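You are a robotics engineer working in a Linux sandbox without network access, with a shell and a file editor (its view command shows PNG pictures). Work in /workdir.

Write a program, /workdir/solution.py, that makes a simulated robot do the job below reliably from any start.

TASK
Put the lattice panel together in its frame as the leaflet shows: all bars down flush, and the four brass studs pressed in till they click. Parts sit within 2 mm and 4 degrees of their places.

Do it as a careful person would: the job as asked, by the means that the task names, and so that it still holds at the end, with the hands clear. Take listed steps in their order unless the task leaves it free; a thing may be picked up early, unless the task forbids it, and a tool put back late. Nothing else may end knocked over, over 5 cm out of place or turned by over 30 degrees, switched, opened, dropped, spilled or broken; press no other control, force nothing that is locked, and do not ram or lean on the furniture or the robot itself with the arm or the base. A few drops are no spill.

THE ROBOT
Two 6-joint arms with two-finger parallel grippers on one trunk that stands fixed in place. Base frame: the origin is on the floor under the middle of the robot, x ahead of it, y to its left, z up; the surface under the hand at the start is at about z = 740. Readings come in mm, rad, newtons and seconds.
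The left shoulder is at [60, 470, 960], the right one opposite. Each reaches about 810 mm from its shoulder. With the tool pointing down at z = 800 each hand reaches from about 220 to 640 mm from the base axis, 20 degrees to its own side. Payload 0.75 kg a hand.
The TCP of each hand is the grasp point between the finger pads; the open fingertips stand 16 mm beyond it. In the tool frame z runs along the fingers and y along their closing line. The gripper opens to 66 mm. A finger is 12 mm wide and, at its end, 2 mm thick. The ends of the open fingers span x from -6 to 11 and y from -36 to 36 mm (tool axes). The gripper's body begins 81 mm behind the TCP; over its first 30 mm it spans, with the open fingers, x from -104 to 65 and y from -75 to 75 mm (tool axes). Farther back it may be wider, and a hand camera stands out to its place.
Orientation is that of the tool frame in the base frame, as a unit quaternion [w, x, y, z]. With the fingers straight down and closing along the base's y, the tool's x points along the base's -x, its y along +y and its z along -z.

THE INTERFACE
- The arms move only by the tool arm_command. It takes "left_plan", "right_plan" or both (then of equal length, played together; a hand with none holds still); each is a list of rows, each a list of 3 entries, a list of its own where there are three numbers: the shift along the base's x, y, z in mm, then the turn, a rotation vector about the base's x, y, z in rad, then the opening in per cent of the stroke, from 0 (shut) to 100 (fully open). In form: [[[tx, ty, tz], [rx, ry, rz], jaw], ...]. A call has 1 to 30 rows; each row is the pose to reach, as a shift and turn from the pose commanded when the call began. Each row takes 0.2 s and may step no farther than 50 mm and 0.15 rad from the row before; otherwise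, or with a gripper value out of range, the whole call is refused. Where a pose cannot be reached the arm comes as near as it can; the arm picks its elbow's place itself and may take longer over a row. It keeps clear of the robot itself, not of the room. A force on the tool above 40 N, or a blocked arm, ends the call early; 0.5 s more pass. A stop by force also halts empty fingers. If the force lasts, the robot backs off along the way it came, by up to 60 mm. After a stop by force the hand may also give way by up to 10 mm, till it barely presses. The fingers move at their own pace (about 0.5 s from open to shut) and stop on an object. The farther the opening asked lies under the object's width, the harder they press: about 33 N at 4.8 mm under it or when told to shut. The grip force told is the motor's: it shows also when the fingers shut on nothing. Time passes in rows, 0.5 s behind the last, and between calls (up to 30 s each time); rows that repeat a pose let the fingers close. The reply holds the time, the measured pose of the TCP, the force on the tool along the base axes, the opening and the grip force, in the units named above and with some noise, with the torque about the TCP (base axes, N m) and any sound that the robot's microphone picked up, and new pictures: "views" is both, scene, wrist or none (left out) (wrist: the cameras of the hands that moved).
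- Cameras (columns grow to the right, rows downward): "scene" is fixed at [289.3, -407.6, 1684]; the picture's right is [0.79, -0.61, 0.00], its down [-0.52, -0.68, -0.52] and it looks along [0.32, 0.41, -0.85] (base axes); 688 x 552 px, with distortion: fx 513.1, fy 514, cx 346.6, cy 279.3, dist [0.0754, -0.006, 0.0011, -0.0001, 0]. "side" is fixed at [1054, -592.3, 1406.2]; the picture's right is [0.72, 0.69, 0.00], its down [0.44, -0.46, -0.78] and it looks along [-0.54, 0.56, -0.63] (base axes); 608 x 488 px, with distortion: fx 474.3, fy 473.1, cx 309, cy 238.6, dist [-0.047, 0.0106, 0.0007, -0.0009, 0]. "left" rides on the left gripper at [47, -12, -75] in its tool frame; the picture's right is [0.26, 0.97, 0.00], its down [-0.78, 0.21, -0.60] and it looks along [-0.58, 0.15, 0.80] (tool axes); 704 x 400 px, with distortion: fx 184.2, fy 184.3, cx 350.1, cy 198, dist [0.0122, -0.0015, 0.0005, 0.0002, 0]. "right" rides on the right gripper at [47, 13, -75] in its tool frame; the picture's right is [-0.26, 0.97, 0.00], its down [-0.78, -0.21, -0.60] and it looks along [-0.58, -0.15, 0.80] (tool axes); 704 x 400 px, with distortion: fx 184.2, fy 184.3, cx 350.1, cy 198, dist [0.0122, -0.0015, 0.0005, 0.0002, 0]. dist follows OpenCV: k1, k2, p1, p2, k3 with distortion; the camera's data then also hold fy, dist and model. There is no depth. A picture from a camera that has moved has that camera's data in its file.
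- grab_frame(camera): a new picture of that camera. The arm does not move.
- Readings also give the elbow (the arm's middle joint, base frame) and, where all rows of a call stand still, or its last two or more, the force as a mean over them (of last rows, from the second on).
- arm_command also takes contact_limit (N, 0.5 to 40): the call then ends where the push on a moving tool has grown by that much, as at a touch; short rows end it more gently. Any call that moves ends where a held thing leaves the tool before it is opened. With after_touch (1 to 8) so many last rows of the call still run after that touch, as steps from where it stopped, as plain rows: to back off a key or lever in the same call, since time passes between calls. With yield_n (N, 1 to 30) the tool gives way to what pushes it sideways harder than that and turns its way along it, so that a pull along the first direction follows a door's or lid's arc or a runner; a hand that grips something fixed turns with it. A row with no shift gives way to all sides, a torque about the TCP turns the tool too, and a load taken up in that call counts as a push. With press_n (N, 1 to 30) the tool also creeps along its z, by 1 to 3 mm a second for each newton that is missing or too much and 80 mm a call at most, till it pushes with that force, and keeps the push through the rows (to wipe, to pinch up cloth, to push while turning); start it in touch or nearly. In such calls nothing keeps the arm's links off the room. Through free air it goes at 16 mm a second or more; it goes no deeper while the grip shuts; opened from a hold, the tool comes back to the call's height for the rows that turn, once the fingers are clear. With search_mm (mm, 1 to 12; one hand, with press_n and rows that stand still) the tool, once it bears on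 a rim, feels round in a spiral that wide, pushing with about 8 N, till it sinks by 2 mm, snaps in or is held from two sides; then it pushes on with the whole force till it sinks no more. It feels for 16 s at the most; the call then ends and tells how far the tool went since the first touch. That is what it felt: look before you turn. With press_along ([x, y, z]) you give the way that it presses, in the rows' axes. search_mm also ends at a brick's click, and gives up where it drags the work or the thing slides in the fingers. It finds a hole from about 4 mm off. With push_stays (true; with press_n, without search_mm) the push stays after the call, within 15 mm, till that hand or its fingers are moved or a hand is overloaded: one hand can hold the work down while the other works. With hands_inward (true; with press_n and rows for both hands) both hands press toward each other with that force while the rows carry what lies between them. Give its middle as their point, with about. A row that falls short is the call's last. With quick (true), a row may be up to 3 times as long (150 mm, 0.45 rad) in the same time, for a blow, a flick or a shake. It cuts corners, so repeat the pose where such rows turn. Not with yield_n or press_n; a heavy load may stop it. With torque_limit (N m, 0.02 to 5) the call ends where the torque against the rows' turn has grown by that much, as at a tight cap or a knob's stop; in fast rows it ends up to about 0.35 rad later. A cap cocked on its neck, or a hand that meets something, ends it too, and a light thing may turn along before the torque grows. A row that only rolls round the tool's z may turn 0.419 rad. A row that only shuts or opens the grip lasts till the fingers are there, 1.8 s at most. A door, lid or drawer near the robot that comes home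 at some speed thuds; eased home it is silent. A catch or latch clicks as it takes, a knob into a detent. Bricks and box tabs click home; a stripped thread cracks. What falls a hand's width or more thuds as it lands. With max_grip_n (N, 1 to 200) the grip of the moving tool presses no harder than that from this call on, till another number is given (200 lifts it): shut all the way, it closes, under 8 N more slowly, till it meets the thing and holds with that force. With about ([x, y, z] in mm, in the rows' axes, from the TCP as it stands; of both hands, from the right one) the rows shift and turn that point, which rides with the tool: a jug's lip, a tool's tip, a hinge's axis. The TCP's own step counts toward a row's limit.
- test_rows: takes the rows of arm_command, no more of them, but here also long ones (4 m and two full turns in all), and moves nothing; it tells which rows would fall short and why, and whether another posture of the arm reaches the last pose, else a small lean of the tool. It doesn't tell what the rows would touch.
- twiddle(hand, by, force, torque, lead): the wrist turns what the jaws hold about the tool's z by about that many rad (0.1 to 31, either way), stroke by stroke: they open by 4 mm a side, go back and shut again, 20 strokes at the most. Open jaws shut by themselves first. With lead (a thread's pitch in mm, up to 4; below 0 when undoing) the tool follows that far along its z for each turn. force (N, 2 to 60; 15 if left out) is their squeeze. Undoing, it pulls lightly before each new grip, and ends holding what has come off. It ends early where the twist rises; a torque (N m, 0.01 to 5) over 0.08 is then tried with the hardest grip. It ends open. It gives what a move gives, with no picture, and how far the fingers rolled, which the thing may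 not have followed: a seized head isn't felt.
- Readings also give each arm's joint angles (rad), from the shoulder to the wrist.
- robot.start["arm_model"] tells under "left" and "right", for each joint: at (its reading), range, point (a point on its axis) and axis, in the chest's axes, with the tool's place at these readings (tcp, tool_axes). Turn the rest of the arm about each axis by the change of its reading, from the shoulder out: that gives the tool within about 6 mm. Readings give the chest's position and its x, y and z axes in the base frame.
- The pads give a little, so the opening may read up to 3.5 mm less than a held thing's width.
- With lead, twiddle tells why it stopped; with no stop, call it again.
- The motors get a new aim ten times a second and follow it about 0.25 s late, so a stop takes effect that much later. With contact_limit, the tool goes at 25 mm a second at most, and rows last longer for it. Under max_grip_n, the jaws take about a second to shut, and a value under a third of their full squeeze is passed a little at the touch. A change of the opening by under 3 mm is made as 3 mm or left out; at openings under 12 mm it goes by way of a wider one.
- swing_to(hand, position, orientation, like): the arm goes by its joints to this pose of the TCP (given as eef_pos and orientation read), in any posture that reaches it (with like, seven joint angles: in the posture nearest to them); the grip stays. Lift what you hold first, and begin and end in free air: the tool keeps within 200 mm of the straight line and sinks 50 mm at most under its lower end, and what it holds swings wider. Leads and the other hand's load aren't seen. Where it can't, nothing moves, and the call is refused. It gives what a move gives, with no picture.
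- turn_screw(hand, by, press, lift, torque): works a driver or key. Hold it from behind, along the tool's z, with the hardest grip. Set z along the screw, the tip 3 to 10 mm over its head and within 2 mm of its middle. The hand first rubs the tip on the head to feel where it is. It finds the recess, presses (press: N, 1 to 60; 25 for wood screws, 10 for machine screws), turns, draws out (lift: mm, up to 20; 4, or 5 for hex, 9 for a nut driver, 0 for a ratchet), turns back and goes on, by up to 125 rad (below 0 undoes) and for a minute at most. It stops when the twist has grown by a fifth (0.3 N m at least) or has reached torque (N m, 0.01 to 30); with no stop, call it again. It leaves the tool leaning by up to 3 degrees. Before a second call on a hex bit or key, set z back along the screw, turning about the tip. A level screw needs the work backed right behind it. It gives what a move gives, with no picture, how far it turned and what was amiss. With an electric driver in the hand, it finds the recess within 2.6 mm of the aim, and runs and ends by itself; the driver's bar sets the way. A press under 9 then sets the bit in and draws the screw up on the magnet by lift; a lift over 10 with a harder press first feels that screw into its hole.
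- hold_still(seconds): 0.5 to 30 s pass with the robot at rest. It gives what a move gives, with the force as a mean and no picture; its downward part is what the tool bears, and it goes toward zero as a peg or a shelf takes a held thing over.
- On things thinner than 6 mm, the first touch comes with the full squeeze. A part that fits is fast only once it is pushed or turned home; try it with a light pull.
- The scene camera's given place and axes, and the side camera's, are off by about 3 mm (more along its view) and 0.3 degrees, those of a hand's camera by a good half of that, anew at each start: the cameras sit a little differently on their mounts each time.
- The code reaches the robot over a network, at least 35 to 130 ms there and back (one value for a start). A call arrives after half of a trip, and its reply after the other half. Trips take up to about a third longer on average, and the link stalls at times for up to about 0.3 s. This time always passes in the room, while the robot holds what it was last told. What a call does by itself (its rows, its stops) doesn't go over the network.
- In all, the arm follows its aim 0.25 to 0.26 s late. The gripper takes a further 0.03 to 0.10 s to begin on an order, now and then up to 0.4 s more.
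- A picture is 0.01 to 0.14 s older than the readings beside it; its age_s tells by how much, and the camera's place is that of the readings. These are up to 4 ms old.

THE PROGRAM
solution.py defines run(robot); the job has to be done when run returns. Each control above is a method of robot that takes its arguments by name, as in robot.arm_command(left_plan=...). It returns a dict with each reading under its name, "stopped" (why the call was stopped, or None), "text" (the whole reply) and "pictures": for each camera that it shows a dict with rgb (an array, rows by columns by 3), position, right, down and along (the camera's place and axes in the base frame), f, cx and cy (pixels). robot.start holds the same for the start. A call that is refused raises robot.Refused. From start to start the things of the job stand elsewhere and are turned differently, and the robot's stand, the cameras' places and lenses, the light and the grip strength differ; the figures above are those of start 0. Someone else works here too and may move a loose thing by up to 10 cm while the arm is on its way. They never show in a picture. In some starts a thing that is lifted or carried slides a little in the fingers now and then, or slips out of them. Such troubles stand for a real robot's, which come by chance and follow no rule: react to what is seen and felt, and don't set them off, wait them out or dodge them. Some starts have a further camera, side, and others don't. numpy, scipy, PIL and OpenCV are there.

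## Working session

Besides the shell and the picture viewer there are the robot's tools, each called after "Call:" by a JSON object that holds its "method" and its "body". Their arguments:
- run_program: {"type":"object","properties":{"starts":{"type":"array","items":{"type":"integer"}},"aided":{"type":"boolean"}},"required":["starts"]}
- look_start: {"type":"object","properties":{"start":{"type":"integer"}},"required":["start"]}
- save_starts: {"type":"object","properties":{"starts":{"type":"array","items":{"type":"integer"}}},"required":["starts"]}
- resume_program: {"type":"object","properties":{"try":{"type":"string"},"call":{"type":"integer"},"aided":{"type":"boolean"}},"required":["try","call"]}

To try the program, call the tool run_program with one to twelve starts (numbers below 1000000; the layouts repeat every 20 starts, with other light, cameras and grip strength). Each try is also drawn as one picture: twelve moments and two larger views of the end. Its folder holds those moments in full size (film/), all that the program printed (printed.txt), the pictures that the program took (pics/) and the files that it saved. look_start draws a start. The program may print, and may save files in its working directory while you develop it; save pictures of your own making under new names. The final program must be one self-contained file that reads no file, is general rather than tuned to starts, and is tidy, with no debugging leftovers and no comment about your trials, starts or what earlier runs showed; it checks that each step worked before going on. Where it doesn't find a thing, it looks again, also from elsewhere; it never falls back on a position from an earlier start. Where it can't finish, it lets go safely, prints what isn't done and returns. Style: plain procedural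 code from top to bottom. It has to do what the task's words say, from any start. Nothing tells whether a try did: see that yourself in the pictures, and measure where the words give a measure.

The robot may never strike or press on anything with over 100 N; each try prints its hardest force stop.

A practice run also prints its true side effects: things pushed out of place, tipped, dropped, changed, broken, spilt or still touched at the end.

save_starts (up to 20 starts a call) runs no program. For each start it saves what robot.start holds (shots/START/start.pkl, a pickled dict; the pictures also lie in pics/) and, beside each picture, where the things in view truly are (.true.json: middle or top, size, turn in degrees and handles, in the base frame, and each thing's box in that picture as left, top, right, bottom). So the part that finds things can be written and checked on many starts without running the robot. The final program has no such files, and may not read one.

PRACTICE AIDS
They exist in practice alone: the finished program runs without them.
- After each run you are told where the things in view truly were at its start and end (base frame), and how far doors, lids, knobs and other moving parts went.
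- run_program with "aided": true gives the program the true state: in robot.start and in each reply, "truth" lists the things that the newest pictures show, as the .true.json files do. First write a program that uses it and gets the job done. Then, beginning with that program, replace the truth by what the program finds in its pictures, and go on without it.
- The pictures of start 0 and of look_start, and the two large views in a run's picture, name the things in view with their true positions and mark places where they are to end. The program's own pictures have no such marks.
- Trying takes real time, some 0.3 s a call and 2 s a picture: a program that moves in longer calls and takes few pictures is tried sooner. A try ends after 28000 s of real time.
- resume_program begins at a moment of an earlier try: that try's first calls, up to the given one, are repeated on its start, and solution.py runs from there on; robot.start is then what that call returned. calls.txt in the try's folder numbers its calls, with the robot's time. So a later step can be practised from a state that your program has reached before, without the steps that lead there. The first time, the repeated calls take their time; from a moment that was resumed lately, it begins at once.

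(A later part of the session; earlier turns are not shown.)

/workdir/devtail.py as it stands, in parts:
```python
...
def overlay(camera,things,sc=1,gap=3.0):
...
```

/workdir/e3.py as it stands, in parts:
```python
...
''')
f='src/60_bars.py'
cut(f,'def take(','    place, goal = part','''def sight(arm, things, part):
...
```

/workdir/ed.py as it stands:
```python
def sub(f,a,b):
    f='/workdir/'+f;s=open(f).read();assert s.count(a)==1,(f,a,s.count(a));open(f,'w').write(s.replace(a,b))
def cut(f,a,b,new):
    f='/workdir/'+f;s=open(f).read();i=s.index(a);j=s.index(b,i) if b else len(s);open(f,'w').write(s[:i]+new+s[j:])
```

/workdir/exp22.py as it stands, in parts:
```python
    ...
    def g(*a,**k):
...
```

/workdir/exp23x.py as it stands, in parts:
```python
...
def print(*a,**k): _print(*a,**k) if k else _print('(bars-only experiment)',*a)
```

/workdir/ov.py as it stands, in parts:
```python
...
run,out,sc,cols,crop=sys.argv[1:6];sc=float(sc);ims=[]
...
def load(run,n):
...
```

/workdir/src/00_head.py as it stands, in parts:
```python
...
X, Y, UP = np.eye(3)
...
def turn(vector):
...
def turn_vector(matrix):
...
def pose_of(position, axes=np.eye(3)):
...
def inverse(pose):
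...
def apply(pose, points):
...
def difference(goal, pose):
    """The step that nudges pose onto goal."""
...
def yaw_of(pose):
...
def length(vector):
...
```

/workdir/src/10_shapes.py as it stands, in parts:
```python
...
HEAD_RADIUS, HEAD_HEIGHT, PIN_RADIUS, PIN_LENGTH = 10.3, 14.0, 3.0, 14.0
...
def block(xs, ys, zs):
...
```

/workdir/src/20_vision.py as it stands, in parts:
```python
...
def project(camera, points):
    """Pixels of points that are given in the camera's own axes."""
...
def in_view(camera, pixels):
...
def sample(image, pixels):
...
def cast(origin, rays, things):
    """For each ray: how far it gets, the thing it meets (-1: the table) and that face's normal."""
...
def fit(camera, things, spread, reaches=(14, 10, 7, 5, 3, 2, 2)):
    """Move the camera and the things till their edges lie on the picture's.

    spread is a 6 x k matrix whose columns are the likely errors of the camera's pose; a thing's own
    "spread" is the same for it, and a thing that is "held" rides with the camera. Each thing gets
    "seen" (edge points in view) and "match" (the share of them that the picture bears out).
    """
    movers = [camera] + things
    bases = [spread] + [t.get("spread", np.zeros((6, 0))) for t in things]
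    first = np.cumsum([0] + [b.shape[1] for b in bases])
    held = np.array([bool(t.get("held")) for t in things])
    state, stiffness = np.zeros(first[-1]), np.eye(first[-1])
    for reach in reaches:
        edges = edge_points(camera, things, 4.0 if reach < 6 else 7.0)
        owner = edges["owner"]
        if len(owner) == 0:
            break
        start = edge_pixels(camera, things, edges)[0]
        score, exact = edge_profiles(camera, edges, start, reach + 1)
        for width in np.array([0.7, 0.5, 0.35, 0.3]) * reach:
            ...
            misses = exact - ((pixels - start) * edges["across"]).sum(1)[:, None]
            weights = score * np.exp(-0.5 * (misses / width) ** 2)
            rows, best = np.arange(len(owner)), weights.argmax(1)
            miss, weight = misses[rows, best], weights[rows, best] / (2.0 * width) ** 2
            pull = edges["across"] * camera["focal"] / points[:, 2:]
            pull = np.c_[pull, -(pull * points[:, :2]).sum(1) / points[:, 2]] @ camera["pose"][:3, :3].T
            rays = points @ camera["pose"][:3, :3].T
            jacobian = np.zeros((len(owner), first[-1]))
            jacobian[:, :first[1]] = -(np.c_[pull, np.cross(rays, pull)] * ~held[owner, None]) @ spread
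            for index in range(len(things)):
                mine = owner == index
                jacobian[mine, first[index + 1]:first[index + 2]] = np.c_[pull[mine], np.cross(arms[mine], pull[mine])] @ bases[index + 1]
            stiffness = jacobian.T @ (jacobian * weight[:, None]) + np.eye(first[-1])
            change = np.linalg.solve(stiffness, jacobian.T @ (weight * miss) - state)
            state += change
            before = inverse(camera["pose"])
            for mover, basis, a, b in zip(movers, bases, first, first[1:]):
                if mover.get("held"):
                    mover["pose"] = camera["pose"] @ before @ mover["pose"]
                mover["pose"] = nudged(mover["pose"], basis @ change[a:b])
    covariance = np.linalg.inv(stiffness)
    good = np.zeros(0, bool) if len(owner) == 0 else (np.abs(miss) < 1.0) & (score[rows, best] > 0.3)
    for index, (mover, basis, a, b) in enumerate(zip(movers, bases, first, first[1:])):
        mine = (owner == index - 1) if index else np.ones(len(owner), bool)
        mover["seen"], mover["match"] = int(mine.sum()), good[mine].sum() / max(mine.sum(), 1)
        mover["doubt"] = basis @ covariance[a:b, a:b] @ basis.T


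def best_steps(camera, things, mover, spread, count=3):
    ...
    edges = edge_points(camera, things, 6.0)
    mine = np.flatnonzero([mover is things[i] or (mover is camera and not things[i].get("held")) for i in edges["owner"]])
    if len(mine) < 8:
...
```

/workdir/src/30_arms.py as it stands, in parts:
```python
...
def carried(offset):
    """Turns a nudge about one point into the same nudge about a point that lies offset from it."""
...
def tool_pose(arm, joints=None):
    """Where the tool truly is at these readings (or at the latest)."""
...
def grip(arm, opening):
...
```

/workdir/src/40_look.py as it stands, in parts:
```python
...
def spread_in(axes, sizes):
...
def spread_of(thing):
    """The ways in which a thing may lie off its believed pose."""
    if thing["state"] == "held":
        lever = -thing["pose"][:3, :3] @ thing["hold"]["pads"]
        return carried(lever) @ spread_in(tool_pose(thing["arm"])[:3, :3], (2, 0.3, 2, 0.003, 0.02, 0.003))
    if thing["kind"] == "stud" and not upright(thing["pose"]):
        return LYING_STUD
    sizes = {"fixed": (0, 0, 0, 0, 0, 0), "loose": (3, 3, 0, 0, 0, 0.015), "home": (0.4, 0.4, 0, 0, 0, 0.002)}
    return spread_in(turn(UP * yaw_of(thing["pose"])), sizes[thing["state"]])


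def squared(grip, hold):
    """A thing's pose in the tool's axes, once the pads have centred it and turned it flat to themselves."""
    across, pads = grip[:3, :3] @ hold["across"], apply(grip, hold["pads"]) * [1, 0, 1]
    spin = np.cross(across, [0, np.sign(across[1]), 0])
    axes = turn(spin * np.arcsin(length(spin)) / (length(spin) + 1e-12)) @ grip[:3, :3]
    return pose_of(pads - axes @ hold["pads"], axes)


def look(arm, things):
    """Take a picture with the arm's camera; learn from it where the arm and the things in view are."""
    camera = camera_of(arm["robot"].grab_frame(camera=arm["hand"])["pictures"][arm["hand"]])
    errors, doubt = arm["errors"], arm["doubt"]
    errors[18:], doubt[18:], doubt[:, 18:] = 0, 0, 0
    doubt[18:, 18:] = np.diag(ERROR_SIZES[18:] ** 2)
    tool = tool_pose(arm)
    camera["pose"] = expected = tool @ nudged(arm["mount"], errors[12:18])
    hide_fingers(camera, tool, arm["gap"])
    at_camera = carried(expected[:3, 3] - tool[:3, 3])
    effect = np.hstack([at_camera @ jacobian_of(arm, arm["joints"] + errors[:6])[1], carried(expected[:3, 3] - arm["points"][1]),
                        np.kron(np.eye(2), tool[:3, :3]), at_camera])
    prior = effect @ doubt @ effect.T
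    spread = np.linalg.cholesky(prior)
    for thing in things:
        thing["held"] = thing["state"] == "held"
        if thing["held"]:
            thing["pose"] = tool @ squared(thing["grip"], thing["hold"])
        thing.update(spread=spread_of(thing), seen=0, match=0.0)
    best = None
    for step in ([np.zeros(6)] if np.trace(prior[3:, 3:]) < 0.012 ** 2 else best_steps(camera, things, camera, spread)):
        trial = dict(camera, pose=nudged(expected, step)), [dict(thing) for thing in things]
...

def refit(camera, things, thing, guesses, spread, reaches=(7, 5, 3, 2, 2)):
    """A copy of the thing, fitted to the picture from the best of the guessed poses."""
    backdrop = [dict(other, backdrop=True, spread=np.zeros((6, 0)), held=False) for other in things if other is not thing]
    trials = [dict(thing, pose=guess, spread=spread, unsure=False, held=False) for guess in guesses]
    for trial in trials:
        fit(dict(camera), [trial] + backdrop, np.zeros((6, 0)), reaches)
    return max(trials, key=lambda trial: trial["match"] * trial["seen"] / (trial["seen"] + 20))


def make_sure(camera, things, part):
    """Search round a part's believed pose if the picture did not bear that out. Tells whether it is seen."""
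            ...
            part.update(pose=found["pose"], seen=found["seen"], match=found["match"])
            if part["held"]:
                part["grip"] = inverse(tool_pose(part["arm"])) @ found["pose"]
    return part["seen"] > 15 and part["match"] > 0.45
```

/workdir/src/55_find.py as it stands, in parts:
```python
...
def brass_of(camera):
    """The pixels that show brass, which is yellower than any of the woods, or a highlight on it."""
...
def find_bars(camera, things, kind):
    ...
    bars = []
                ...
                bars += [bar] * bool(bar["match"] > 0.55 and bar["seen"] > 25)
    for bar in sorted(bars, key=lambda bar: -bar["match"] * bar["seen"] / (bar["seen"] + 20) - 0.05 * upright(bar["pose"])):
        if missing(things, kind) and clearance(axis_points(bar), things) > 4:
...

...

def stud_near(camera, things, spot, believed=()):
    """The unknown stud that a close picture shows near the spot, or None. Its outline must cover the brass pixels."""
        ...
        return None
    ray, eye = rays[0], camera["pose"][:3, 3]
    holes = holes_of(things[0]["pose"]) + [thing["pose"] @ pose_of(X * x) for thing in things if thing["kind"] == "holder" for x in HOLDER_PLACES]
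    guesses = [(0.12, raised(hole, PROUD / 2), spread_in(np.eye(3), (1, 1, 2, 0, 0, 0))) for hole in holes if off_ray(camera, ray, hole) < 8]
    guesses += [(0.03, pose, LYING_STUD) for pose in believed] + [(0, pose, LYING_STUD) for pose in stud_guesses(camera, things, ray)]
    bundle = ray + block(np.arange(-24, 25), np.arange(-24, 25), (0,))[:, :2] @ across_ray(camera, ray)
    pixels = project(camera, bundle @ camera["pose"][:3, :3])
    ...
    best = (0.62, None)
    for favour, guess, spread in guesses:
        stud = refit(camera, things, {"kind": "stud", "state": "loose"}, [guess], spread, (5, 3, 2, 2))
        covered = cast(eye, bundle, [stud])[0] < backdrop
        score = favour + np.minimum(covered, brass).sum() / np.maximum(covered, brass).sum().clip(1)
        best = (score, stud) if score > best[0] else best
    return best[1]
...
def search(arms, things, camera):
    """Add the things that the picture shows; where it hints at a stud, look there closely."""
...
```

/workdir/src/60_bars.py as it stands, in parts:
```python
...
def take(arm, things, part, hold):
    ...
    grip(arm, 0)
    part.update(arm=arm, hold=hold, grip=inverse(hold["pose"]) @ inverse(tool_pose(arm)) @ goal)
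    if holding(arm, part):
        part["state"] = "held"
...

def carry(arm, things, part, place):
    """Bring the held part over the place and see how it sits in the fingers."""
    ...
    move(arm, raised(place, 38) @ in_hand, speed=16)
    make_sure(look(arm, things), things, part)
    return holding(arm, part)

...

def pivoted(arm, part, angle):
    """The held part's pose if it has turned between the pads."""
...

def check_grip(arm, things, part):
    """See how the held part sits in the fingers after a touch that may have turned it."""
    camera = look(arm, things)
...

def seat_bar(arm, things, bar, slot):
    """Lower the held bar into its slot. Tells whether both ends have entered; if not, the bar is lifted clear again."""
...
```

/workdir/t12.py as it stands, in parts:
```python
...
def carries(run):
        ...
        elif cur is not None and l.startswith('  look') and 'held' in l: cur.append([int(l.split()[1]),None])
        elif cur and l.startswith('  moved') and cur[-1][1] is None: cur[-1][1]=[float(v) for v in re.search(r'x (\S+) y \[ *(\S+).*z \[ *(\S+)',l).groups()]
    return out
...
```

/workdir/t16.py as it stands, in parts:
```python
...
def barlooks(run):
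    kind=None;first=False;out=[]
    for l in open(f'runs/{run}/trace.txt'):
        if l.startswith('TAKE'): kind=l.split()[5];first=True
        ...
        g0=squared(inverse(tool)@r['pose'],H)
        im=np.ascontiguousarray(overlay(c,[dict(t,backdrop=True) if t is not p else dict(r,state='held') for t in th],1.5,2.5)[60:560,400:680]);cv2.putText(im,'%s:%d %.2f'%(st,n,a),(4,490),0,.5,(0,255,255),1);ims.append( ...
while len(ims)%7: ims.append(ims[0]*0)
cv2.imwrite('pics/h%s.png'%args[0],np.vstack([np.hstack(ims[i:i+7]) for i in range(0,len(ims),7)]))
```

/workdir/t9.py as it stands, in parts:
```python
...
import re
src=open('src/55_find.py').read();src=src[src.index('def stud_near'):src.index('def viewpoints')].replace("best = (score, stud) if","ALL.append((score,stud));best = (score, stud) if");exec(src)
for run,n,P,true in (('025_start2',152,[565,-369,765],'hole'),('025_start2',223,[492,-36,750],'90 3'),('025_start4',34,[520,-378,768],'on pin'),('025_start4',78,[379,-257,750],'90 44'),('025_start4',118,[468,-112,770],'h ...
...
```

View /workdir/pics/h104.png

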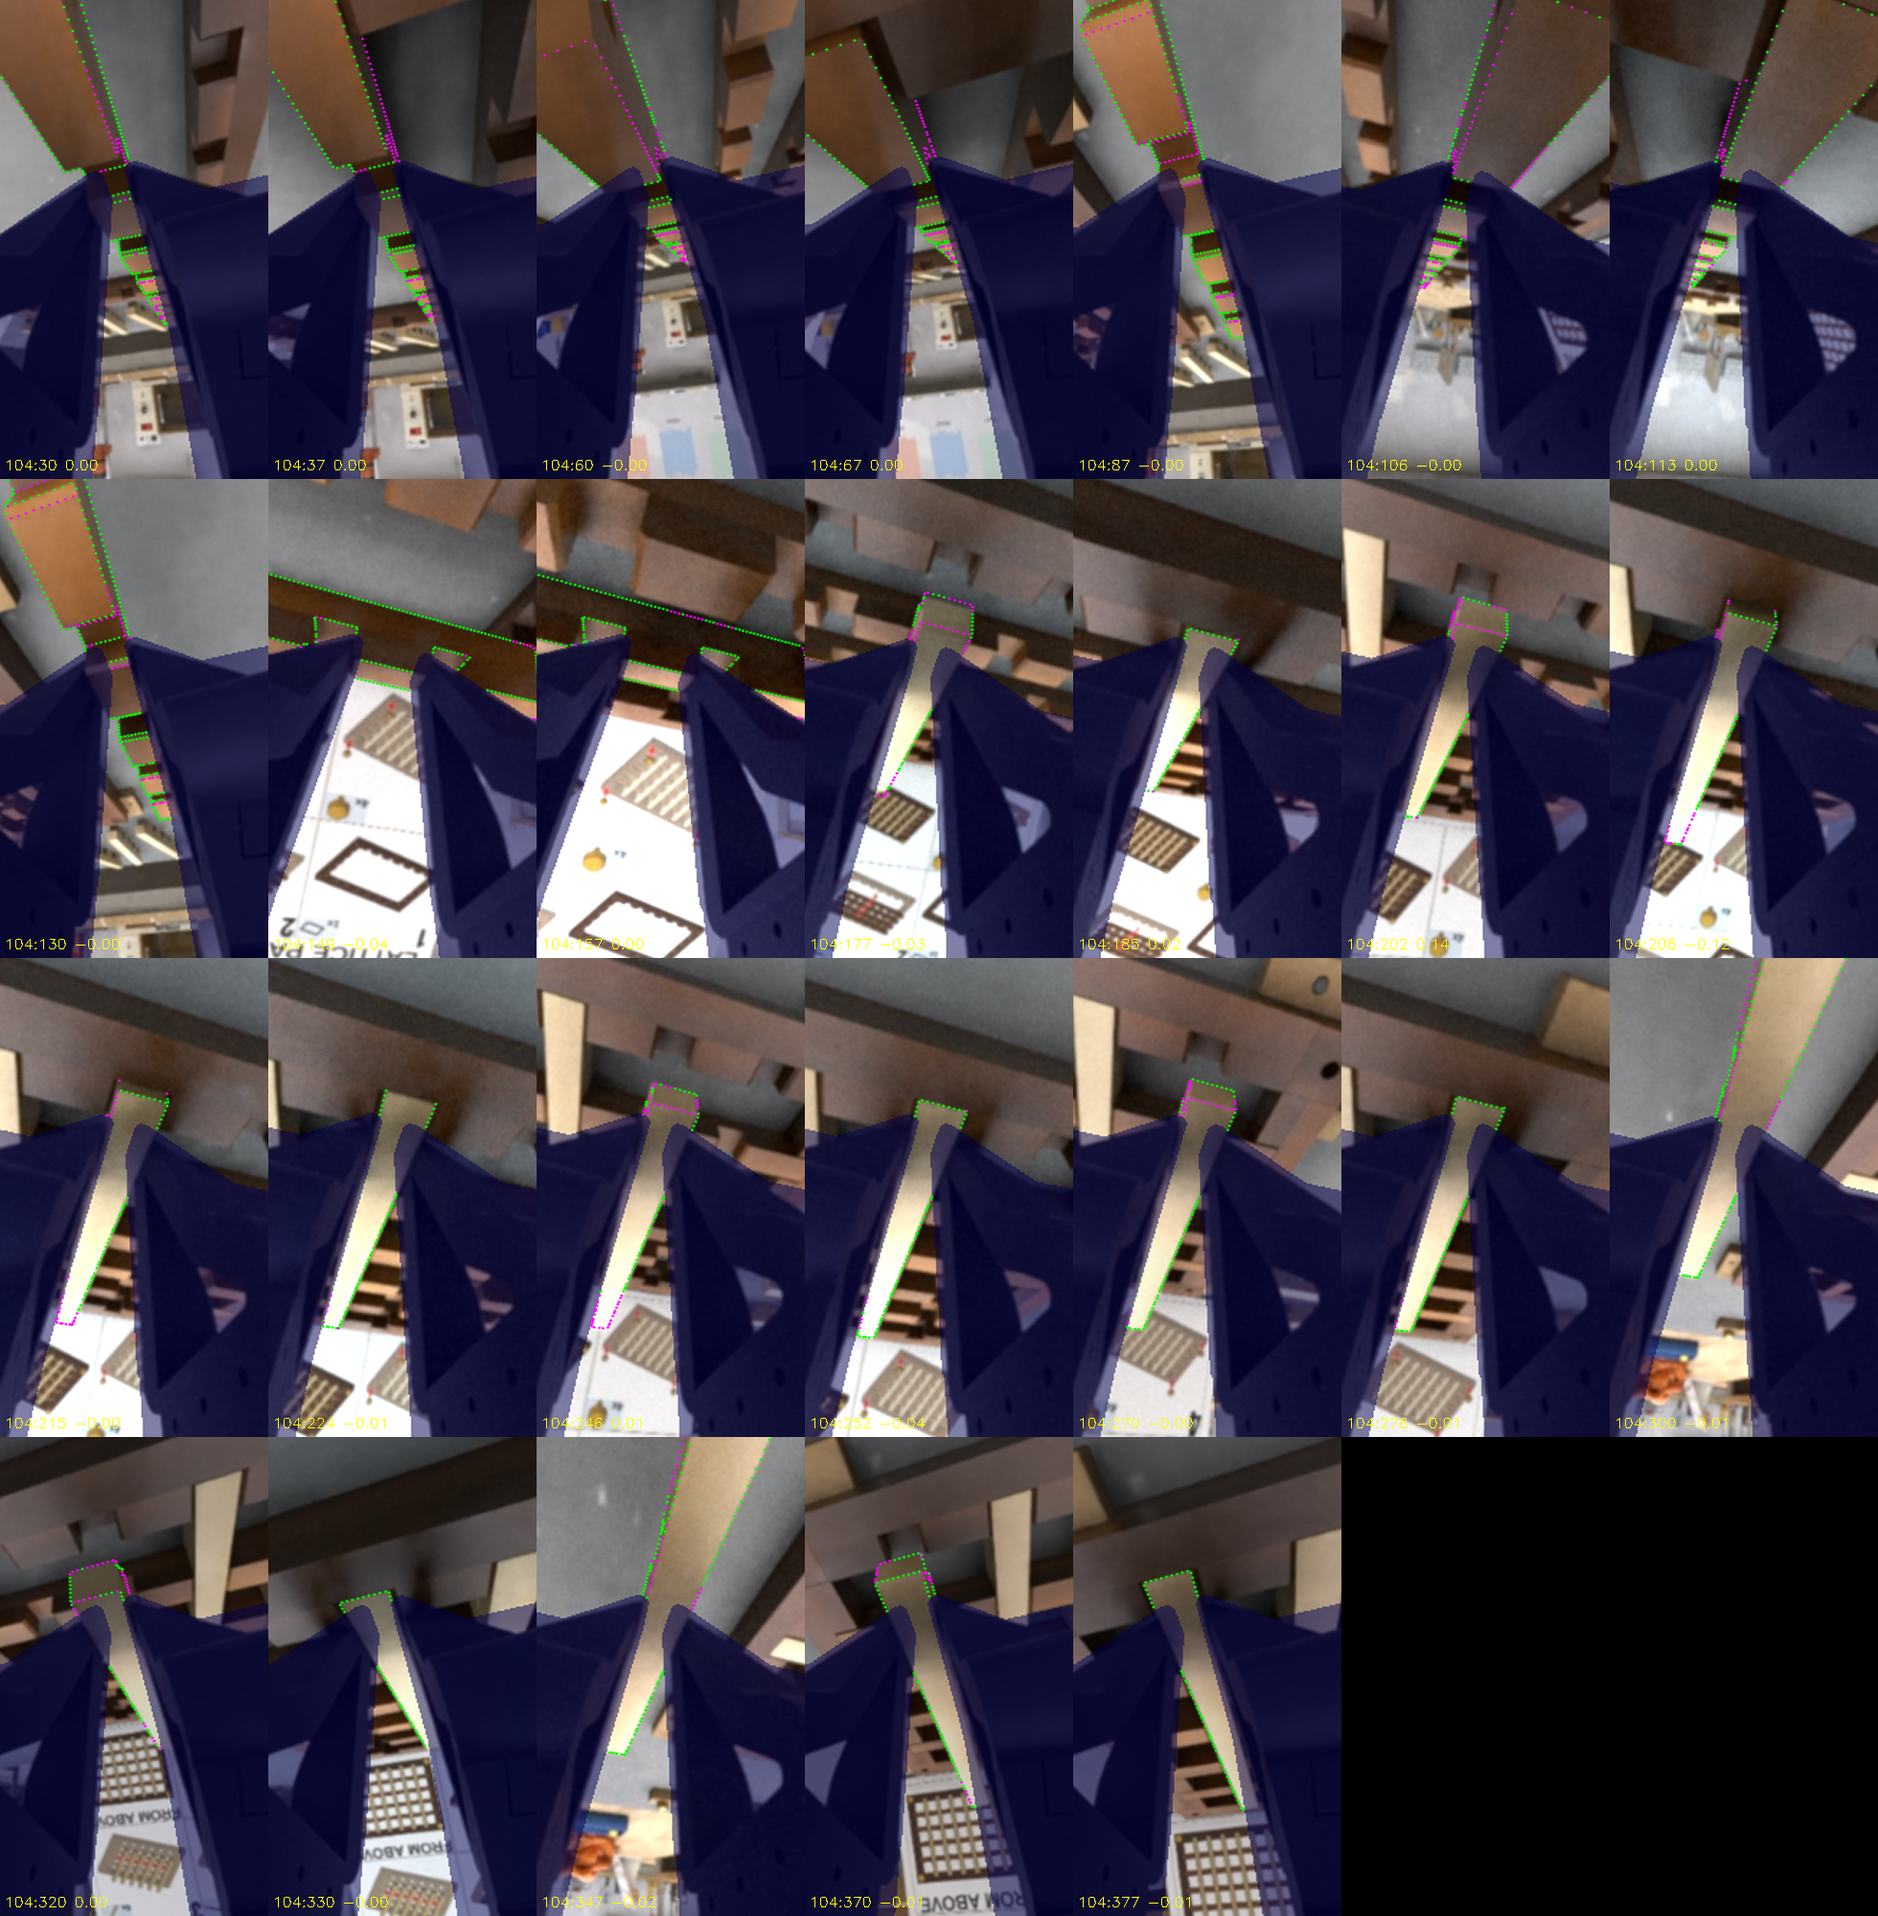

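```bash
cd /workdir; cat > e1.py <<'EOF'
from ed import *
f='src/20_vision.py'
sub(f,'''    "spread" is the same for it, and a thing that is "held" rides with the camera. Each thing gets
    "seen" (edge points in view) and "match" (the share of them that the picture bears out).
''','''    "spread" is the same for it. Each thing gets "seen" (edge points in view) and "match" (the share
    of them that the picture bears out).
''')
sub(f,'''    held = np.array([bool(t.get("held")) for t in things])
''','')
sub(f,'''-(np.c_[pull, np.cross(rays, pull)] * ~held[owner, None]) @ spread''','''-np.c_[pull, np.cross(rays, pull)] @ spread''')
sub(f,'''            before = inverse(camera["pose"])
''','')
sub(f,'''                if mover.get("held"):
                    mover["pose"] = camera["pose"] @ before @ mover["pose"]
''','')
sub(f,'''[mover is things[i] or (mover is camera and not things[i].get("held")) for i in edges["owner"]]''','''[mover is camera or mover is things[i] for i in edges["owner"]]''')
f='src/40_look.py'
cut(f,'''    if thing["state"] == "held":
        lever''','''    if thing["kind"] == "stud" and not''','')
sub(f,'''    sizes = {"fixed": (0, 0, 0, 0, 0, 0), "loose": (3, 3, 0, 0, 0, 0.015), "home": (0.4, 0.4, 0, 0, 0, 0.002)}
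    return spread_in(turn(UP * yaw_of(thing["pose"])), sizes[thing["state"]])
''','''    sizes = {"loose": (3, 3, 0, 0, 0, 0.015), "home": (0.4, 0.4, 0, 0, 0, 0.002)}
    return spread_in(turn(UP * yaw_of(thing["pose"])), sizes.get(thing["state"], np.zeros(6)))
''')
sub(f,'''        thing["held"] = thing["state"] == "held"
        if thing["held"]:
            thing["pose"] = tool @ squared(thing["grip"], thing["hold"])
        thing.update(spread=spread_of(thing), seen=0, match=0.0)
''','''        thing.update(spread=spread_of(thing), unsure=thing["state"] == "held", seen=0, match=0.0)
        if thing["unsure"]:
            thing["pose"] = tool @ thing["grip"]
''')
sub(f,'''            if thing["held"]:
                thing["grip"] = inverse(tool_pose(arm)) @ now["pose"]
''','')
sub(f,''', spread=np.zeros((6, 0)), held=False)''',''', spread=np.zeros((6, 0)))''')
sub(f,''', unsure=False, held=False)''',''', unsure=False)''')
sub(f,'''            if part["held"]:
                part["grip"] = inverse(tool_pose(part["arm"])) @ found["pose"]
''','')
sub(f,'''    return max(trials, key=lambda trial: trial["match"] * trial["seen"] / (trial["seen"] + 20))
''','''    return max(trials, key=support)
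''')
sub(f,'''def refit(camera''','''def support(thing):
    """How strongly the last picture spoke for a thing's pose, from 0 to 1."""
    return thing["match"] * thing["seen"] / (thing["seen"] + 20)


def refit(camera''')
cut(f,'def squared(','def look(','')
f='src/55_find.py'
sub(f,'''-bar["match"] * bar["seen"] / (bar["seen"] + 20) - 0.05''','''-support(bar) - 0.05''')
sub(f,'''def stud_near(camera''','''def brass_cover(camera, things, stud):
    """How well the outline of a stud, which is not among the things, agrees with the brass pixels round it: 0 to 1."""
    eye, steps = camera["pose"][:3, 3], np.arange(-24, 25)
    ray = apply(stud["pose"], UP * HEAD_HEIGHT / 4) - eye
    rays = ray + block(steps, steps, (0,))[:, :2] @ np.linalg.svd(ray[None])[2][1:]
    pixels = project(camera, rays @ camera["pose"][:3, :3])
    both = np.array([cast(eye, rays, [stud] + things)[1] == 0, sample(brass_of(camera), pixels[None])[0]]) * in_view(camera, pixels)
    return both.min(0).sum() / max(both.max(0).sum(), 1)


def stud_near(camera''')
sub(f,'''    ray, eye = rays[0], camera["pose"][:3, 3]
''','''    ray, best = rays[0], (0.62, None)
''')
cut(f,'''    bundle = ray + block(np.arange(-24''','''    for favour, guess''','')
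sub(f,'''        covered = cast(eye, bundle, [stud])[0] < backdrop
        score = favour + np.minimum(covered, brass).sum() / np.maximum(covered, brass).sum().clip(1)
''','''        score = favour + brass_cover(camera, things, stud)
''')
f='src/60_bars.py'
sub(f,'''    part.update(arm=arm, hold=hold, grip=inverse(hold["pose"]) @ inverse(tool_pose(arm)) @ goal)
''','''    part.update(hold=hold, grip=inverse(tool_pose(arm)) @ goal @ inverse(hold["pose"]))
''')
cut(f,'def pivoted(','def seat_bar(','')
sub(f,'''def carry(arm''','''def squared(grip, hold):
    """A thing's pose in the tool's axes, once the pads have centred it and turned it flat to themselves."""
    across, pads = grip[:3, :3] @ hold["across"], apply(grip, hold["pads"]) * [1, 0, 1]
    spin = np.cross(across, [0, np.sign(across[1]), 0])
    axes = turn(spin * np.arcsin(length(spin)) / (length(spin) + 1e-12)) @ grip[:3, :3]
    return pose_of(pads - axes @ hold["pads"], axes)


def check_grip(arm, things, part):
    """See how the held part sits in the fingers: it may have slid, and turned between the pads, a stud more freely."""
    camera, others = look(arm, things), [thing for thing in things if thing is not part]
    tool, is_stud = tool_pose(arm), part["kind"] == "stud"
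    believed = tool @ squared(part["grip"], part["hold"])
    pads, play = apply(believed, part["hold"]["pads"]), 0.07 if is_stud else 0.035
    aside = np.cross(pads - camera["pose"][:3, 3], tool[:3, 1])
    spread = carried(believed[:3, 3] - pads) @ spread_in(tool[:3, :3], (1.0, 0.3, 1.0, 0.003, 0.6 * play, 0.003))
    best = (0.5 if is_stud else 0.3, believed)
    for slide, angle in product((-3, 0, 3), play * np.arange(-6, 7)):
        guess = pose_of(pads + slide * aside / length(aside), turn(tool[:3, 1] * angle)) @ pose_of(-pads) @ believed
        found = refit(camera, things, part, [guess], spread, (2, 2, 2) if is_stud else (4, 3, 2))
        slid = length(apply(found["pose"], part["hold"]["pads"]) - pads)
        turned = length(difference(found["pose"], believed)[3:]) / play
        score = brass_cover(camera, others, found) + 0.1 * found["match"] if is_stud else support(found)
        score -= 0.002 * (slid ** 2 + turned ** 2)
        best = (score, found["pose"]) if score > best[0] else best
    part.update(pose=best[1], grip=inverse(tool) @ best[1])


def carry(arm''')
sub(f,'''    make_sure(look(arm, things), things, part)
    return holding''','''    check_grip(arm, things, part)
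    return holding''')
EOF
python3 e1.py; cat > t17.py <<'EOF'
# replay check_grip on recorded looks: t17.py run kindfilter starts...
import sys
args=sys.argv[1:];sys.argv=['x','r','o','1','1','-'];__name__='x'
exec(open('ov.py').read())
import re
R,want=args[0],args[1]
def heldlooks(run):
    kind=None;first=False;out=[]
    for l in open(f'runs/{run}/trace.txt'):
        if l.startswith('TAKE'): kind=l.split()[5];first=True
        if l.startswith('  TO'): head=' '.join(l.split('roll')[1].split()[1:])
        if kind and kind in want and l.startswith('  look') and 'held' in l: out.append([int(l.split()[1]),kind,first,head,None]);first=False
        elif out and kind in want and l.startswith('  moved') and out[-1][4] is None: out[-1][4]=[float(v) for v in re.search(r'x (\S+) y \[ *(\S+).*z \[ *(\S+)',l).groups()]
    return out
ims=[];_cover=brass_cover
for st in args[2:]:
    run=R+'_start'+st;g=None
    for n,kind,first,head,res in heldlooks(run):
        c,L,j=load(run,n);B=pickle.loads(L['before']);th=L['things'];i=[t['state'] for t in th].index('held');p=th[i];tool=L['tool'];H=p['hold'];old=p['pose']
        if first: g=B['things'][i]['grip'];g=g0=squared(H['pose']@g@inverse(H['pose']) if R=='026' else g,H)
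        p['grip']=g;p['unsure']=True
        look=lambda arm,things:c;tool_pose=lambda arm:tool
        t0=time.time();check_grip(None,th,p);g=p['grip'];t0=time.time()-t0
        a=turn_vector(g[:3,:3]@g0[:3,:3].T)[1];d=apply(g,H['pads'])-apply(g0,H['pads']);r=refit(c,th,p,[p['pose']],np.zeros((6,0)),(2,))
        s='%s %3d %-5s %s %-17s m%.2f/%3d piv %6.3f d %5.1f %5.1f %.1fs'%(st,n,kind,'F' if first else ' ',head,r['match'],r['seen'],a,d[0],d[2],t0)
        if kind=='stud':
            tip=apply(p['pose'],-UP*PIN_LENGTH)-apply(old,-UP*PIN_LENGTH);f=-tool[:3,0]*[1,1,0];f/=length(f)
            s+=' iou %.2f tip ahead %4.1f %s'%(brass_cover(c,[t for t in th if t is not p],p),tip@f,'IN' if res and res[2]<9.5 else 'miss')
            px=project(c,apply(inverse(c['pose']),apply(tool,[6,0,16])));x,y=(px-36).astype(int)
            im=np.ascontiguousarray(overlay(c,[dict(t,backdrop=True) if t is not p else r for t in th],3,2.0)[y*3:y*3+216,x*3:x*3+216]);cv2.putText(im,'%s:%d %.2f'%(st,n,a),(4,210),0,.5,(0,255,255),1)
        else:
            im=np.ascontiguousarray(overlay(c,[dict(t,backdrop=True) if t is not p else r for t in th],1.2,2.5)[48:448,320:536]);cv2.putText(im,'%s:%d %.2f'%(st,n,a),(4,390),0,.5,(0,255,255),1)
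        print(s,flush=True);ims.append(im)
while len(ims)%9: ims.append(ims[0]*0)
cv2.imwrite('pics/h%s.png'%args[2],np.vstack([np.hstack(ims[i:i+9]) for i in range(0,len(ims),9)]))
EOF
(python3 t17.py 026 stud 104 106 107 > /tmp/o1.txt &  python3 t17.py 026 stud 105 108 109 110 111 112 > /tmp/o2.txt; wait); cat /tmp/o1.txt /tmp/o2.txt
```

```text
104 408 stud  F head 45 lean 15   m1.00/ 17 piv -0.056 d   0.1   0.5 1.5s iou 0.93 tip ahead  0.6 IN
104 431 stud  F head -60 lean 40  m0.86/ 21 piv -0.087 d  -0.2  -0.2 1.0s iou 0.90 tip ahead  2.7 miss
104 436 stud    head -60 lean 40  m0.80/ 25 piv  0.019 d  -0.3  -0.2 1.1s iou 0.88 tip ahead  0.3 miss
104 441 stud    head -60 lean 40  m0.83/ 29 piv  0.154 d  -0.3  -0.3 1.1s iou 0.87 tip ahead -3.3 miss
104 446 stud    head -60 lean 40  m0.86/ 29 piv  0.252 d  -0.4  -0.3 1.1s iou 0.87 tip ahead -5.3 miss
104 450 stud    head -60 lean 40  m0.69/ 29 piv  0.256 d  -0.5  -0.4 1.1s iou 0.88 tip ahead -5.8 miss
104 455 stud    head -60 lean 40  m0.72/ 29 piv  0.366 d  -0.4  -0.3 1.1s iou 0.86 tip ahead -11.4 miss
104 464 stud    head -60 lean 40  m0.75/ 28 piv  0.312 d  -0.6  -0.4 1.0s iou 0.86 tip ahead -9.3 miss
104 468 stud    head -30 lean 40  m0.79/ 28 piv  0.355 d  -0.3   0.1 1.1s iou 0.87 tip ahead -9.0 miss
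104 474 stud    head -30 lean 40  m0.79/ 29 piv  0.359 d  -0.3   0.3 1.1s iou 0.87 tip ahead -8.2 miss
104 478 stud    head -30 lean 40  m0.72/ 29 piv  0.368 d  -0.3   0.5 1.1s iou 0.89 tip ahead -7.4 miss
104 482 stud    head -30 lean 40  m0.79/ 28 piv  0.415 d  -0.3   0.9 1.1s iou 0.88 tip ahead -7.4 miss
104 488 stud    head -30 lean 40  m0.79/ 28 piv  0.412 d  -0.4   1.0 1.1s iou 0.88 tip ahead -6.6 miss
104 492 stud    head -30 lean 40  m0.83/ 35 piv  0.473 d  -0.3   1.5 1.0s iou 0.88 tip ahead -7.2 miss
104 496 stud    head -30 lean 40  m0.82/ 28 piv  0.460 d  -0.5   1.8 1.0s iou 0.86 tip ahead -6.5 miss
104 500 stud    head 15 lean 40   m0.86/ 28 piv  0.450 d  -0.7   1.9 0.9s iou 0.85 tip ahead -5.6 miss
104 506 stud    head 15 lean 40   m0.81/ 27 piv  0.452 d  -0.9   2.0 0.9s iou 0.85 tip ahead -4.2 miss
104 512 stud    head 15 lean 40   m0.85/ 27 piv  0.459 d  -1.1   2.0 0.9s iou 0.84 tip ahead -2.7 miss
104 516 stud    head 15 lean 40   m0.81/ 27 piv  0.464 d  -1.3   2.1 0.9s iou 0.83 tip ahead -2.4 miss
104 522 stud    head 15 lean 40   m0.75/ 32 piv  0.466 d  -1.5   2.3 0.9s iou 0.85 tip ahead -1.7 miss
104 527 stud    head 15 lean 40   m0.70/ 27 piv  0.462 d  -1.8   2.3 0.9s iou 0.82 tip ahead -1.3 miss
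104 531 stud    head 15 lean 40   m0.50/ 32 piv  0.465 d  -1.5   2.4 0.9s iou 0.81 tip ahead -1.2 miss
104 535 stud    head -60 lean 40  m0.68/ 31 piv  0.459 d  -2.2   2.4 0.9s iou 0.83 tip ahead -0.8 miss
104 543 stud    head -60 lean 40  m0.58/ 26 piv  0.456 d  -2.4   2.6 0.9s iou 0.85 tip ahead -0.3 miss
104 548 stud    head -60 lean 40  m0.58/ 26 piv  0.453 d  -2.6   2.7 0.9s iou 0.83 tip ahead -5.6 miss
104 552 stud    head -60 lean 40  m0.58/ 26 piv  0.452 d  -2.7   2.8 0.9s iou 0.83 tip ahead -4.8 miss
104 556 stud    head -60 lean 40  m0.54/ 26 piv  0.450 d  -2.8   2.9 1.0s iou 0.82 tip ahead -4.1 miss
104 562 stud    head -60 lean 40  m0.58/ 26 piv  0.449 d  -3.0   2.9 0.9s iou 0.81 tip ahead -3.8 miss
104 571 stud    head -60 lean 40  m0.58/ 26 piv  0.448 d  -3.0   3.0 1.0s iou 0.81 tip ahead -3.4 miss
104 590 stud  F head 45 lean 15   m0.88/ 17 piv -0.012 d  -0.7   0.1 1.4s iou 0.93 tip ahead -0.8 IN
104 613 stud  F head -60 lean 40  m0.73/ 22 piv -0.071 d   0.1  -0.0 1.0s iou 0.70 tip ahead  0.8 miss
104 621 stud    head -60 lean 40  m0.70/ 23 piv -0.072 d   0.0  -0.0 1.0s iou 0.75 tip ahead  0.6 IN
104 655 stud  F head 45 lean 15   m0.88/ 17 piv -0.011 d  -0.6  -0.2 1.5s iou 0.90 tip ahead -0.8 IN
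104 682 stud  F head 15 lean 40   m0.93/ 27 piv -0.026 d  -0.6  -0.1 1.1s iou 0.90 tip ahead  0.0 IN
104 716 stud  F head 30 lean 45   m0.87/ 23 piv -0.065 d  -0.2  -0.2 1.0s iou 0.89 tip ahead  0.7 IN
106 411 stud  F head 45 lean 15   m0.85/ 20 piv -0.064 d  -0.7  -0.2 1.5s iou 0.95 tip ahead  0.5 IN
106 432 stud  F head 0 lean 40    m0.77/ 26 piv -0.134 d  -0.2   0.2 0.9s iou 0.89 tip ahead  1.8 miss
106 441 stud    head 0 lean 40    m0.81/ 26 piv -0.133 d  -0.3   0.5 1.0s iou 0.89 tip ahead  1.7 miss
106 448 stud    head 0 lean 40    m0.81/ 26 piv -0.127 d  -0.5   0.6 1.0s iou 0.89 tip ahead  1.4 IN
106 483 stud  F head 45 lean 15   m0.89/ 19 piv -0.002 d   0.5   0.4 1.4s iou 0.94 tip ahead -0.1 IN
106 507 stud  F head -90 lean 40  m0.81/ 26 piv -0.151 d  -0.2  -0.1 1.4s iou 0.88 tip ahead  3.6 miss
106 511 stud    head -90 lean 40  m0.89/ 27 piv -0.070 d  -0.4  -0.2 1.4s iou 0.89 tip ahead -0.3 miss
106 516 stud    head -90 lean 40  m0.90/ 30 piv  0.233 d  -0.4  -0.4 1.3s iou 0.90 tip ahead -5.9 miss
106 521 stud    head -90 lean 40  m0.81/ 32 piv  0.453 d  -0.6  -0.3 1.3s iou 0.88 tip ahead -12.4 miss
106 526 stud    head -90 lean 40  m0.82/ 33 piv  0.436 d  -0.4  -0.2 1.3s iou 0.87 tip ahead -12.2 IN
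106 548 stud  F head -135 lean 60 m0.75/ 32 piv -0.047 d   0.4   0.0 0.9s iou 0.91 tip ahead  0.1 IN
106 577 stud  F head 30 lean 45   m0.71/ 21 piv -0.065 d  -0.2  -0.2 0.9s iou 0.90 tip ahead  2.2 miss
106 584 stud    head 30 lean 45   m0.86/ 22 piv -0.067 d  -0.4  -0.4 0.9s iou 0.87 tip ahead  1.8 IN
106 615 stud  F head 45 lean 15   m0.94/ 17 piv -0.009 d  -0.3  -0.0 1.3s iou 0.94 tip ahead -0.0 miss
106 621 stud    head 45 lean 15   m0.88/ 17 piv  0.058 d  -0.3  -0.2 1.3s iou 0.93 tip ahead -2.2 IN
107 384 stud  F head 45 lean 15   m0.89/ 18 piv -0.069 d  -0.4   0.2 1.3s iou 0.91 tip ahead  0.3 IN
107 404 stud  F head 0 lean 40    m0.79/ 24 piv -0.062 d  -0.2   0.0 0.8s iou 0.90 tip ahead  0.0 miss
107 410 stud    head 0 lean 40    m0.75/ 32 piv  0.125 d  -0.3   0.2 0.9s iou 0.90 tip ahead -3.4 IN
107 447 stud  F head 45 lean 15   m1.00/ 18 piv -0.012 d  -0.1   0.2 1.3s iou 0.94 tip ahead -0.3 IN
107 472 stud  F head -90 lean 40  m0.62/ 21 piv -0.099 d   0.0   0.2 1.2s iou 0.86 tip ahead  4.1 IN
107 479 stud    head -90 lean 40  m0.76/ 21 piv -0.093 d   0.1   0.1 1.2s iou 0.86 tip ahead -7.6 IN
107 505 stud  F head 45 lean 15   m0.95/ 19 piv -0.069 d   0.6   0.3 1.2s iou 0.94 tip ahead  1.5 IN
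107 529 stud  F head -90 lean 40  m0.64/ 22 piv -0.017 d   0.1  -0.0 1.2s iou 0.87 tip ahead -1.2 miss
107 535 stud    head -90 lean 40  m0.68/ 22 piv -0.024 d   0.2  -0.0 1.2s iou 0.87 tip ahead -0.9 IN
107 570 stud  F head 15 lean 45   m0.97/ 30 piv -0.007 d   1.8   0.7 0.8s iou 0.90 tip ahead  0.3 miss
107 574 stud    head 15 lean 45   m0.89/ 27 piv -0.003 d   1.6   0.7 0.8s iou 0.90 tip ahead -0.0 miss
107 581 stud    head 15 lean 45   m1.00/ 29 piv  0.064 d   1.8   0.6 0.8s iou 0.89 tip ahead -1.8 IN
107 616 stud  F head -105 lean 55 m0.95/ 19 piv -0.075 d   0.6  -0.1 0.8s iou 0.94 tip ahead  0.4 IN
107 639 stud  F head 120 lean 55  m0.78/ 27 piv -0.053 d  -0.3  -0.1 0.9s iou 0.93 tip ahead -0.4 IN
105 404 stud  F head 45 lean 15   m0.83/ 18 piv -0.003 d  -0.0  -0.0 1.5s iou 0.91 tip ahead  0.3 IN
105 426 stud  F head 0 lean 40    m0.96/ 23 piv -0.145 d  -0.1   0.0 0.9s iou 0.88 tip ahead  3.3 miss
105 432 stud    head 0 lean 40    m0.73/ 22 piv -0.200 d  -0.1   0.1 1.0s iou 0.91 tip ahead  3.7 miss
105 438 stud    head 0 lean 40    m0.75/ 20 piv -0.258 d   0.1   0.3 1.0s iou 0.91 tip ahead  4.1 miss
105 444 stud    head 0 lean 40    m0.86/ 22 piv -0.107 d  -0.3   0.2 1.0s iou 0.89 tip ahead  2.0 IN
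105 473 stud  F head 45 lean 15   m1.00/ 18 piv -0.136 d  -0.3   0.4 1.4s iou 0.94 tip ahead  1.5 IN
105 501 stud  F head -90 lean 40  m0.79/ 24 piv -0.151 d   0.5   0.0 1.4s iou 0.79 tip ahead  1.9 miss
105 508 stud    head -90 lean 40  m0.76/ 25 piv -0.072 d   0.3  -0.1 1.4s iou 0.80 tip ahead  0.6 IN
105 542 stud  F head 15 lean 45   m0.80/ 25 piv -0.044 d  -0.7  -0.3 1.0s iou 0.91 tip ahead  1.1 miss
105 549 stud    head 15 lean 45   m1.00/ 25 piv -0.033 d  -0.9  -0.7 1.0s iou 0.85 tip ahead  1.0 miss
105 554 stud    head 15 lean 45   m0.74/ 23 piv -0.083 d  -0.9  -0.7 1.0s iou 0.88 tip ahead  2.0 miss
105 558 stud    head 15 lean 45   m0.88/ 25 piv  0.023 d  -0.8  -0.8 1.0s iou 0.86 tip ahead -0.4 miss
105 563 stud    head 15 lean 45   m0.86/ 22 piv  0.050 d  -0.8  -0.7 1.0s iou 0.88 tip ahead -0.8 miss
105 569 stud    head 15 lean 45   m0.88/ 25 piv -0.006 d  -0.8  -0.8 1.0s iou 0.89 tip ahead  0.4 miss
105 575 stud    head 15 lean 45   m0.88/ 24 piv -0.000 d  -0.8  -0.9 1.0s iou 0.88 tip ahead  0.2 miss
105 579 stud    head -15 lean 45  m0.92/ 24 piv  0.001 d  -0.7  -1.0 1.0s iou 0.89 tip ahead  0.3 IN
105 598 stud  F head 45 lean 45   m0.87/ 23 piv -0.010 d   0.5  -0.0 0.9s iou 0.85 tip ahead -0.4 IN
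105 628 stud  F head 45 lean 15   m0.94/ 17 piv -0.008 d   0.3   0.1 1.4s iou 0.87 tip ahead  0.0 IN
108 399 stud  F head 45 lean 15   m0.81/ 16 piv -0.140 d  -0.5   0.1 1.4s iou 0.91 tip ahead  1.4 IN
108 422 stud  F head -0 lean 40   m0.84/ 25 piv -0.117 d   0.1   0.0 0.9s iou 0.88 tip ahead  3.5 miss
108 429 stud    head -0 lean 40   m0.72/ 25 piv -0.105 d  -0.1   0.1 0.9s iou 0.92 tip ahead  2.6 IN
108 461 stud  F head 45 lean 15   m0.88/ 17 piv -0.003 d   0.5   0.4 1.3s iou 0.94 tip ahead  0.2 IN
108 486 stud  F head 15 lean 40   m1.00/ 25 piv -0.100 d   0.1  -0.1 1.0s iou 0.93 tip ahead  1.9 miss
108 494 stud    head 15 lean 40   m1.00/ 33 piv  0.112 d   0.2  -0.5 1.1s iou 0.94 tip ahead -2.2 IN
108 531 stud  F head 30 lean 45   m0.83/ 30 piv  0.046 d   2.1   1.3 0.9s iou 0.87 tip ahead -0.8 miss
108 535 stud    head 30 lean 45   m0.78/ 27 piv -0.015 d   1.9   1.6 1.0s iou 0.88 tip ahead -0.4 miss
108 540 stud    head 30 lean 45   m0.81/ 26 piv -0.005 d   1.8   1.9 0.9s iou 0.88 tip ahead -0.9 IN
108 573 stud  F head 45 lean 15   m0.88/ 16 piv -0.003 d  -0.8  -0.2 1.4s iou 0.90 tip ahead -0.3 IN
109 392 stud  F head 45 lean 15   m0.94/ 17 piv -0.005 d  -0.3   0.2 1.4s iou 0.95 tip ahead -0.3 IN
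109 417 stud  F head 0 lean 45    m0.72/ 25 piv -0.094 d  -0.1   0.3 0.9s iou 0.92 tip ahead  0.7 miss
109 422 stud    head 0 lean 45    m0.79/ 24 piv -0.113 d  -0.1   0.4 0.9s iou 0.90 tip ahead  0.8 miss
109 427 stud    head 0 lean 45    m0.69/ 26 piv -0.165 d  -0.3   0.4 1.0s iou 0.91 tip ahead  1.8 miss
109 434 stud    head 0 lean 45    m0.71/ 24 piv -0.098 d  -0.3   0.4 1.0s iou 0.92 tip ahead  0.4 IN
109 470 stud  F head 30 lean 45   m0.79/ 24 piv -0.066 d  -0.3  -0.2 1.0s iou 0.88 tip ahead  0.3 miss
109 474 stud    head 30 lean 45   m0.83/ 24 piv -0.052 d  -0.3  -0.3 1.0s iou 0.91 tip ahead  0.3 IN
109 503 stud  F head 45 lean 15   m0.83/ 18 piv -0.002 d   0.2   0.2 1.4s iou 0.94 tip ahead -0.6 IN
109 526 stud  F head 30 lean 45   m1.00/ 24 piv -0.065 d   0.2  -0.3 1.0s iou 0.93 tip ahead  1.0 IN
109 562 stud  F head 45 lean 15   m0.71/ 14 piv -0.004 d  -0.0   0.1 1.4s iou 0.95 tip ahead  0.8 IN
110 383 stud  F head 45 lean 15   m0.95/ 20 piv -0.013 d  -0.7  -0.2 1.4s iou 0.93 tip ahead  0.2 IN
110 402 stud  F head 0 lean 40    m0.75/ 24 piv -0.020 d  -0.4  -0.1 0.9s iou 0.91 tip ahead -0.2 IN
110 434 stud  F head 45 lean 15   m0.82/ 17 piv -0.008 d  -0.4  -0.0 1.4s iou 0.94 tip ahead -0.5 IN
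110 456 stud  F head 15 lean 40   m1.00/ 23 piv -0.066 d  -0.5  -0.3 1.0s iou 0.93 tip ahead  1.0 IN
110 492 stud  F head 30 lean 45   m0.63/ 27 piv  0.041 d  -0.2  -0.2 0.9s iou 0.90 tip ahead -0.9 miss
110 501 stud    head 30 lean 45   m0.78/ 27 piv  0.026 d  -0.4   0.0 0.9s iou 0.91 tip ahead -0.7 IN
110 539 stud  F head 45 lean 15   m0.79/ 19 piv -0.060 d   0.7   0.6 1.4s iou 0.94 tip ahead  1.3 IN
111 414 stud  F head 45 lean 15   m0.81/ 16 piv -0.062 d  -0.1   0.2 1.4s iou 0.94 tip ahead  1.4 IN
111 452 stud  F head -60 lean 45  m0.74/ 23 piv -0.063 d  -0.4  -0.2 0.9s iou 0.87 tip ahead -0.1 miss
111 456 stud    head -60 lean 45  m0.70/ 23 piv -0.050 d  -0.5  -0.2 0.9s iou 0.85 tip ahead -0.3 miss
111 462 stud    head -60 lean 45  m0.74/ 23 piv -0.048 d  -0.5  -0.2 0.9s iou 0.88 tip ahead -0.3 miss
111 468 stud    head -60 lean 45  m0.74/ 23 piv -0.040 d  -0.6  -0.2 0.9s iou 0.86 tip ahead -0.3 IN
111 500 stud  F head 45 lean 15   m1.00/ 16 piv -0.016 d  -1.1  -0.3 1.3s iou 0.95 tip ahead  0.3 IN
111 525 stud  F head -90 lean 45  m0.67/ 27 piv -0.119 d   0.1  -0.2 1.2s iou 0.87 tip ahead  2.4 miss
111 534 stud    head -90 lean 45  m0.62/ 26 piv -0.032 d   0.2  -0.2 1.3s iou 0.86 tip ahead  0.5 IN
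111 569 stud  F head 30 lean 45   m0.75/ 24 piv -0.011 d   0.2   0.3 0.8s iou 0.89 tip ahead -0.1 miss
111 574 stud    head 30 lean 45   m0.81/ 27 piv  0.037 d   0.1   0.6 0.9s iou 0.90 tip ahead -1.2 IN
111 607 stud  F head 45 lean 15   m0.88/ 17 piv -0.002 d  -0.3   0.3 1.2s iou 0.93 tip ahead -0.2 miss
111 616 stud    head 45 lean 15   m0.72/ 18 piv -0.066 d  -0.2   0.7 1.2s iou 0.96 tip ahead  1.0 IN
112 378 stud  F head 45 lean 15   m0.94/ 17 piv -0.007 d  -0.6   0.1 1.2s iou 0.93 tip ahead -1.5 IN
112 399 stud  F head -0 lean 45   m0.55/ 29 piv -0.077 d   0.1   0.2 0.8s iou 0.88 tip ahead  1.0 miss
112 406 stud    head -0 lean 45   m0.81/ 31 piv -0.020 d   0.0   0.4 0.8s iou 0.89 tip ahead -0.2 miss
112 412 stud    head -0 lean 45   m0.78/ 32 piv  0.004 d  -0.1   0.4 0.8s iou 0.89 tip ahead -0.6 IN
112 449 stud  F head 45 lean 15   m0.72/ 18 piv  0.000 d   0.1   0.1 1.2s iou 0.89 tip ahead -0.4 IN
112 467 stud  F head 30 lean 45   m0.93/ 28 piv -0.089 d   0.3  -0.3 0.9s iou 0.89 tip ahead  1.2 miss
112 471 stud    head 30 lean 45   m0.97/ 30 piv -0.029 d   0.3  -0.7 0.9s iou 0.91 tip ahead  0.6 IN
112 506 stud  F head 30 lean 45   m0.24/ 25 piv -0.065 d   2.8   1.6 0.8s iou 0.85 tip ahead  0.8 miss
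112 511 stud    head 30 lean 45   m0.44/ 25 piv -0.061 d   2.6   1.8 0.9s iou 0.88 tip ahead -0.5 miss
112 515 stud    head 30 lean 45   m0.50/ 24 piv -0.054 d   2.7   2.2 0.8s iou 0.89 tip ahead -1.7 IN
112 546 stud  F head 45 lean 15   m0.88/ 16 piv -0.003 d  -0.6   0.1 1.2s iou 0.90 tip ahead -0.7 IN
```

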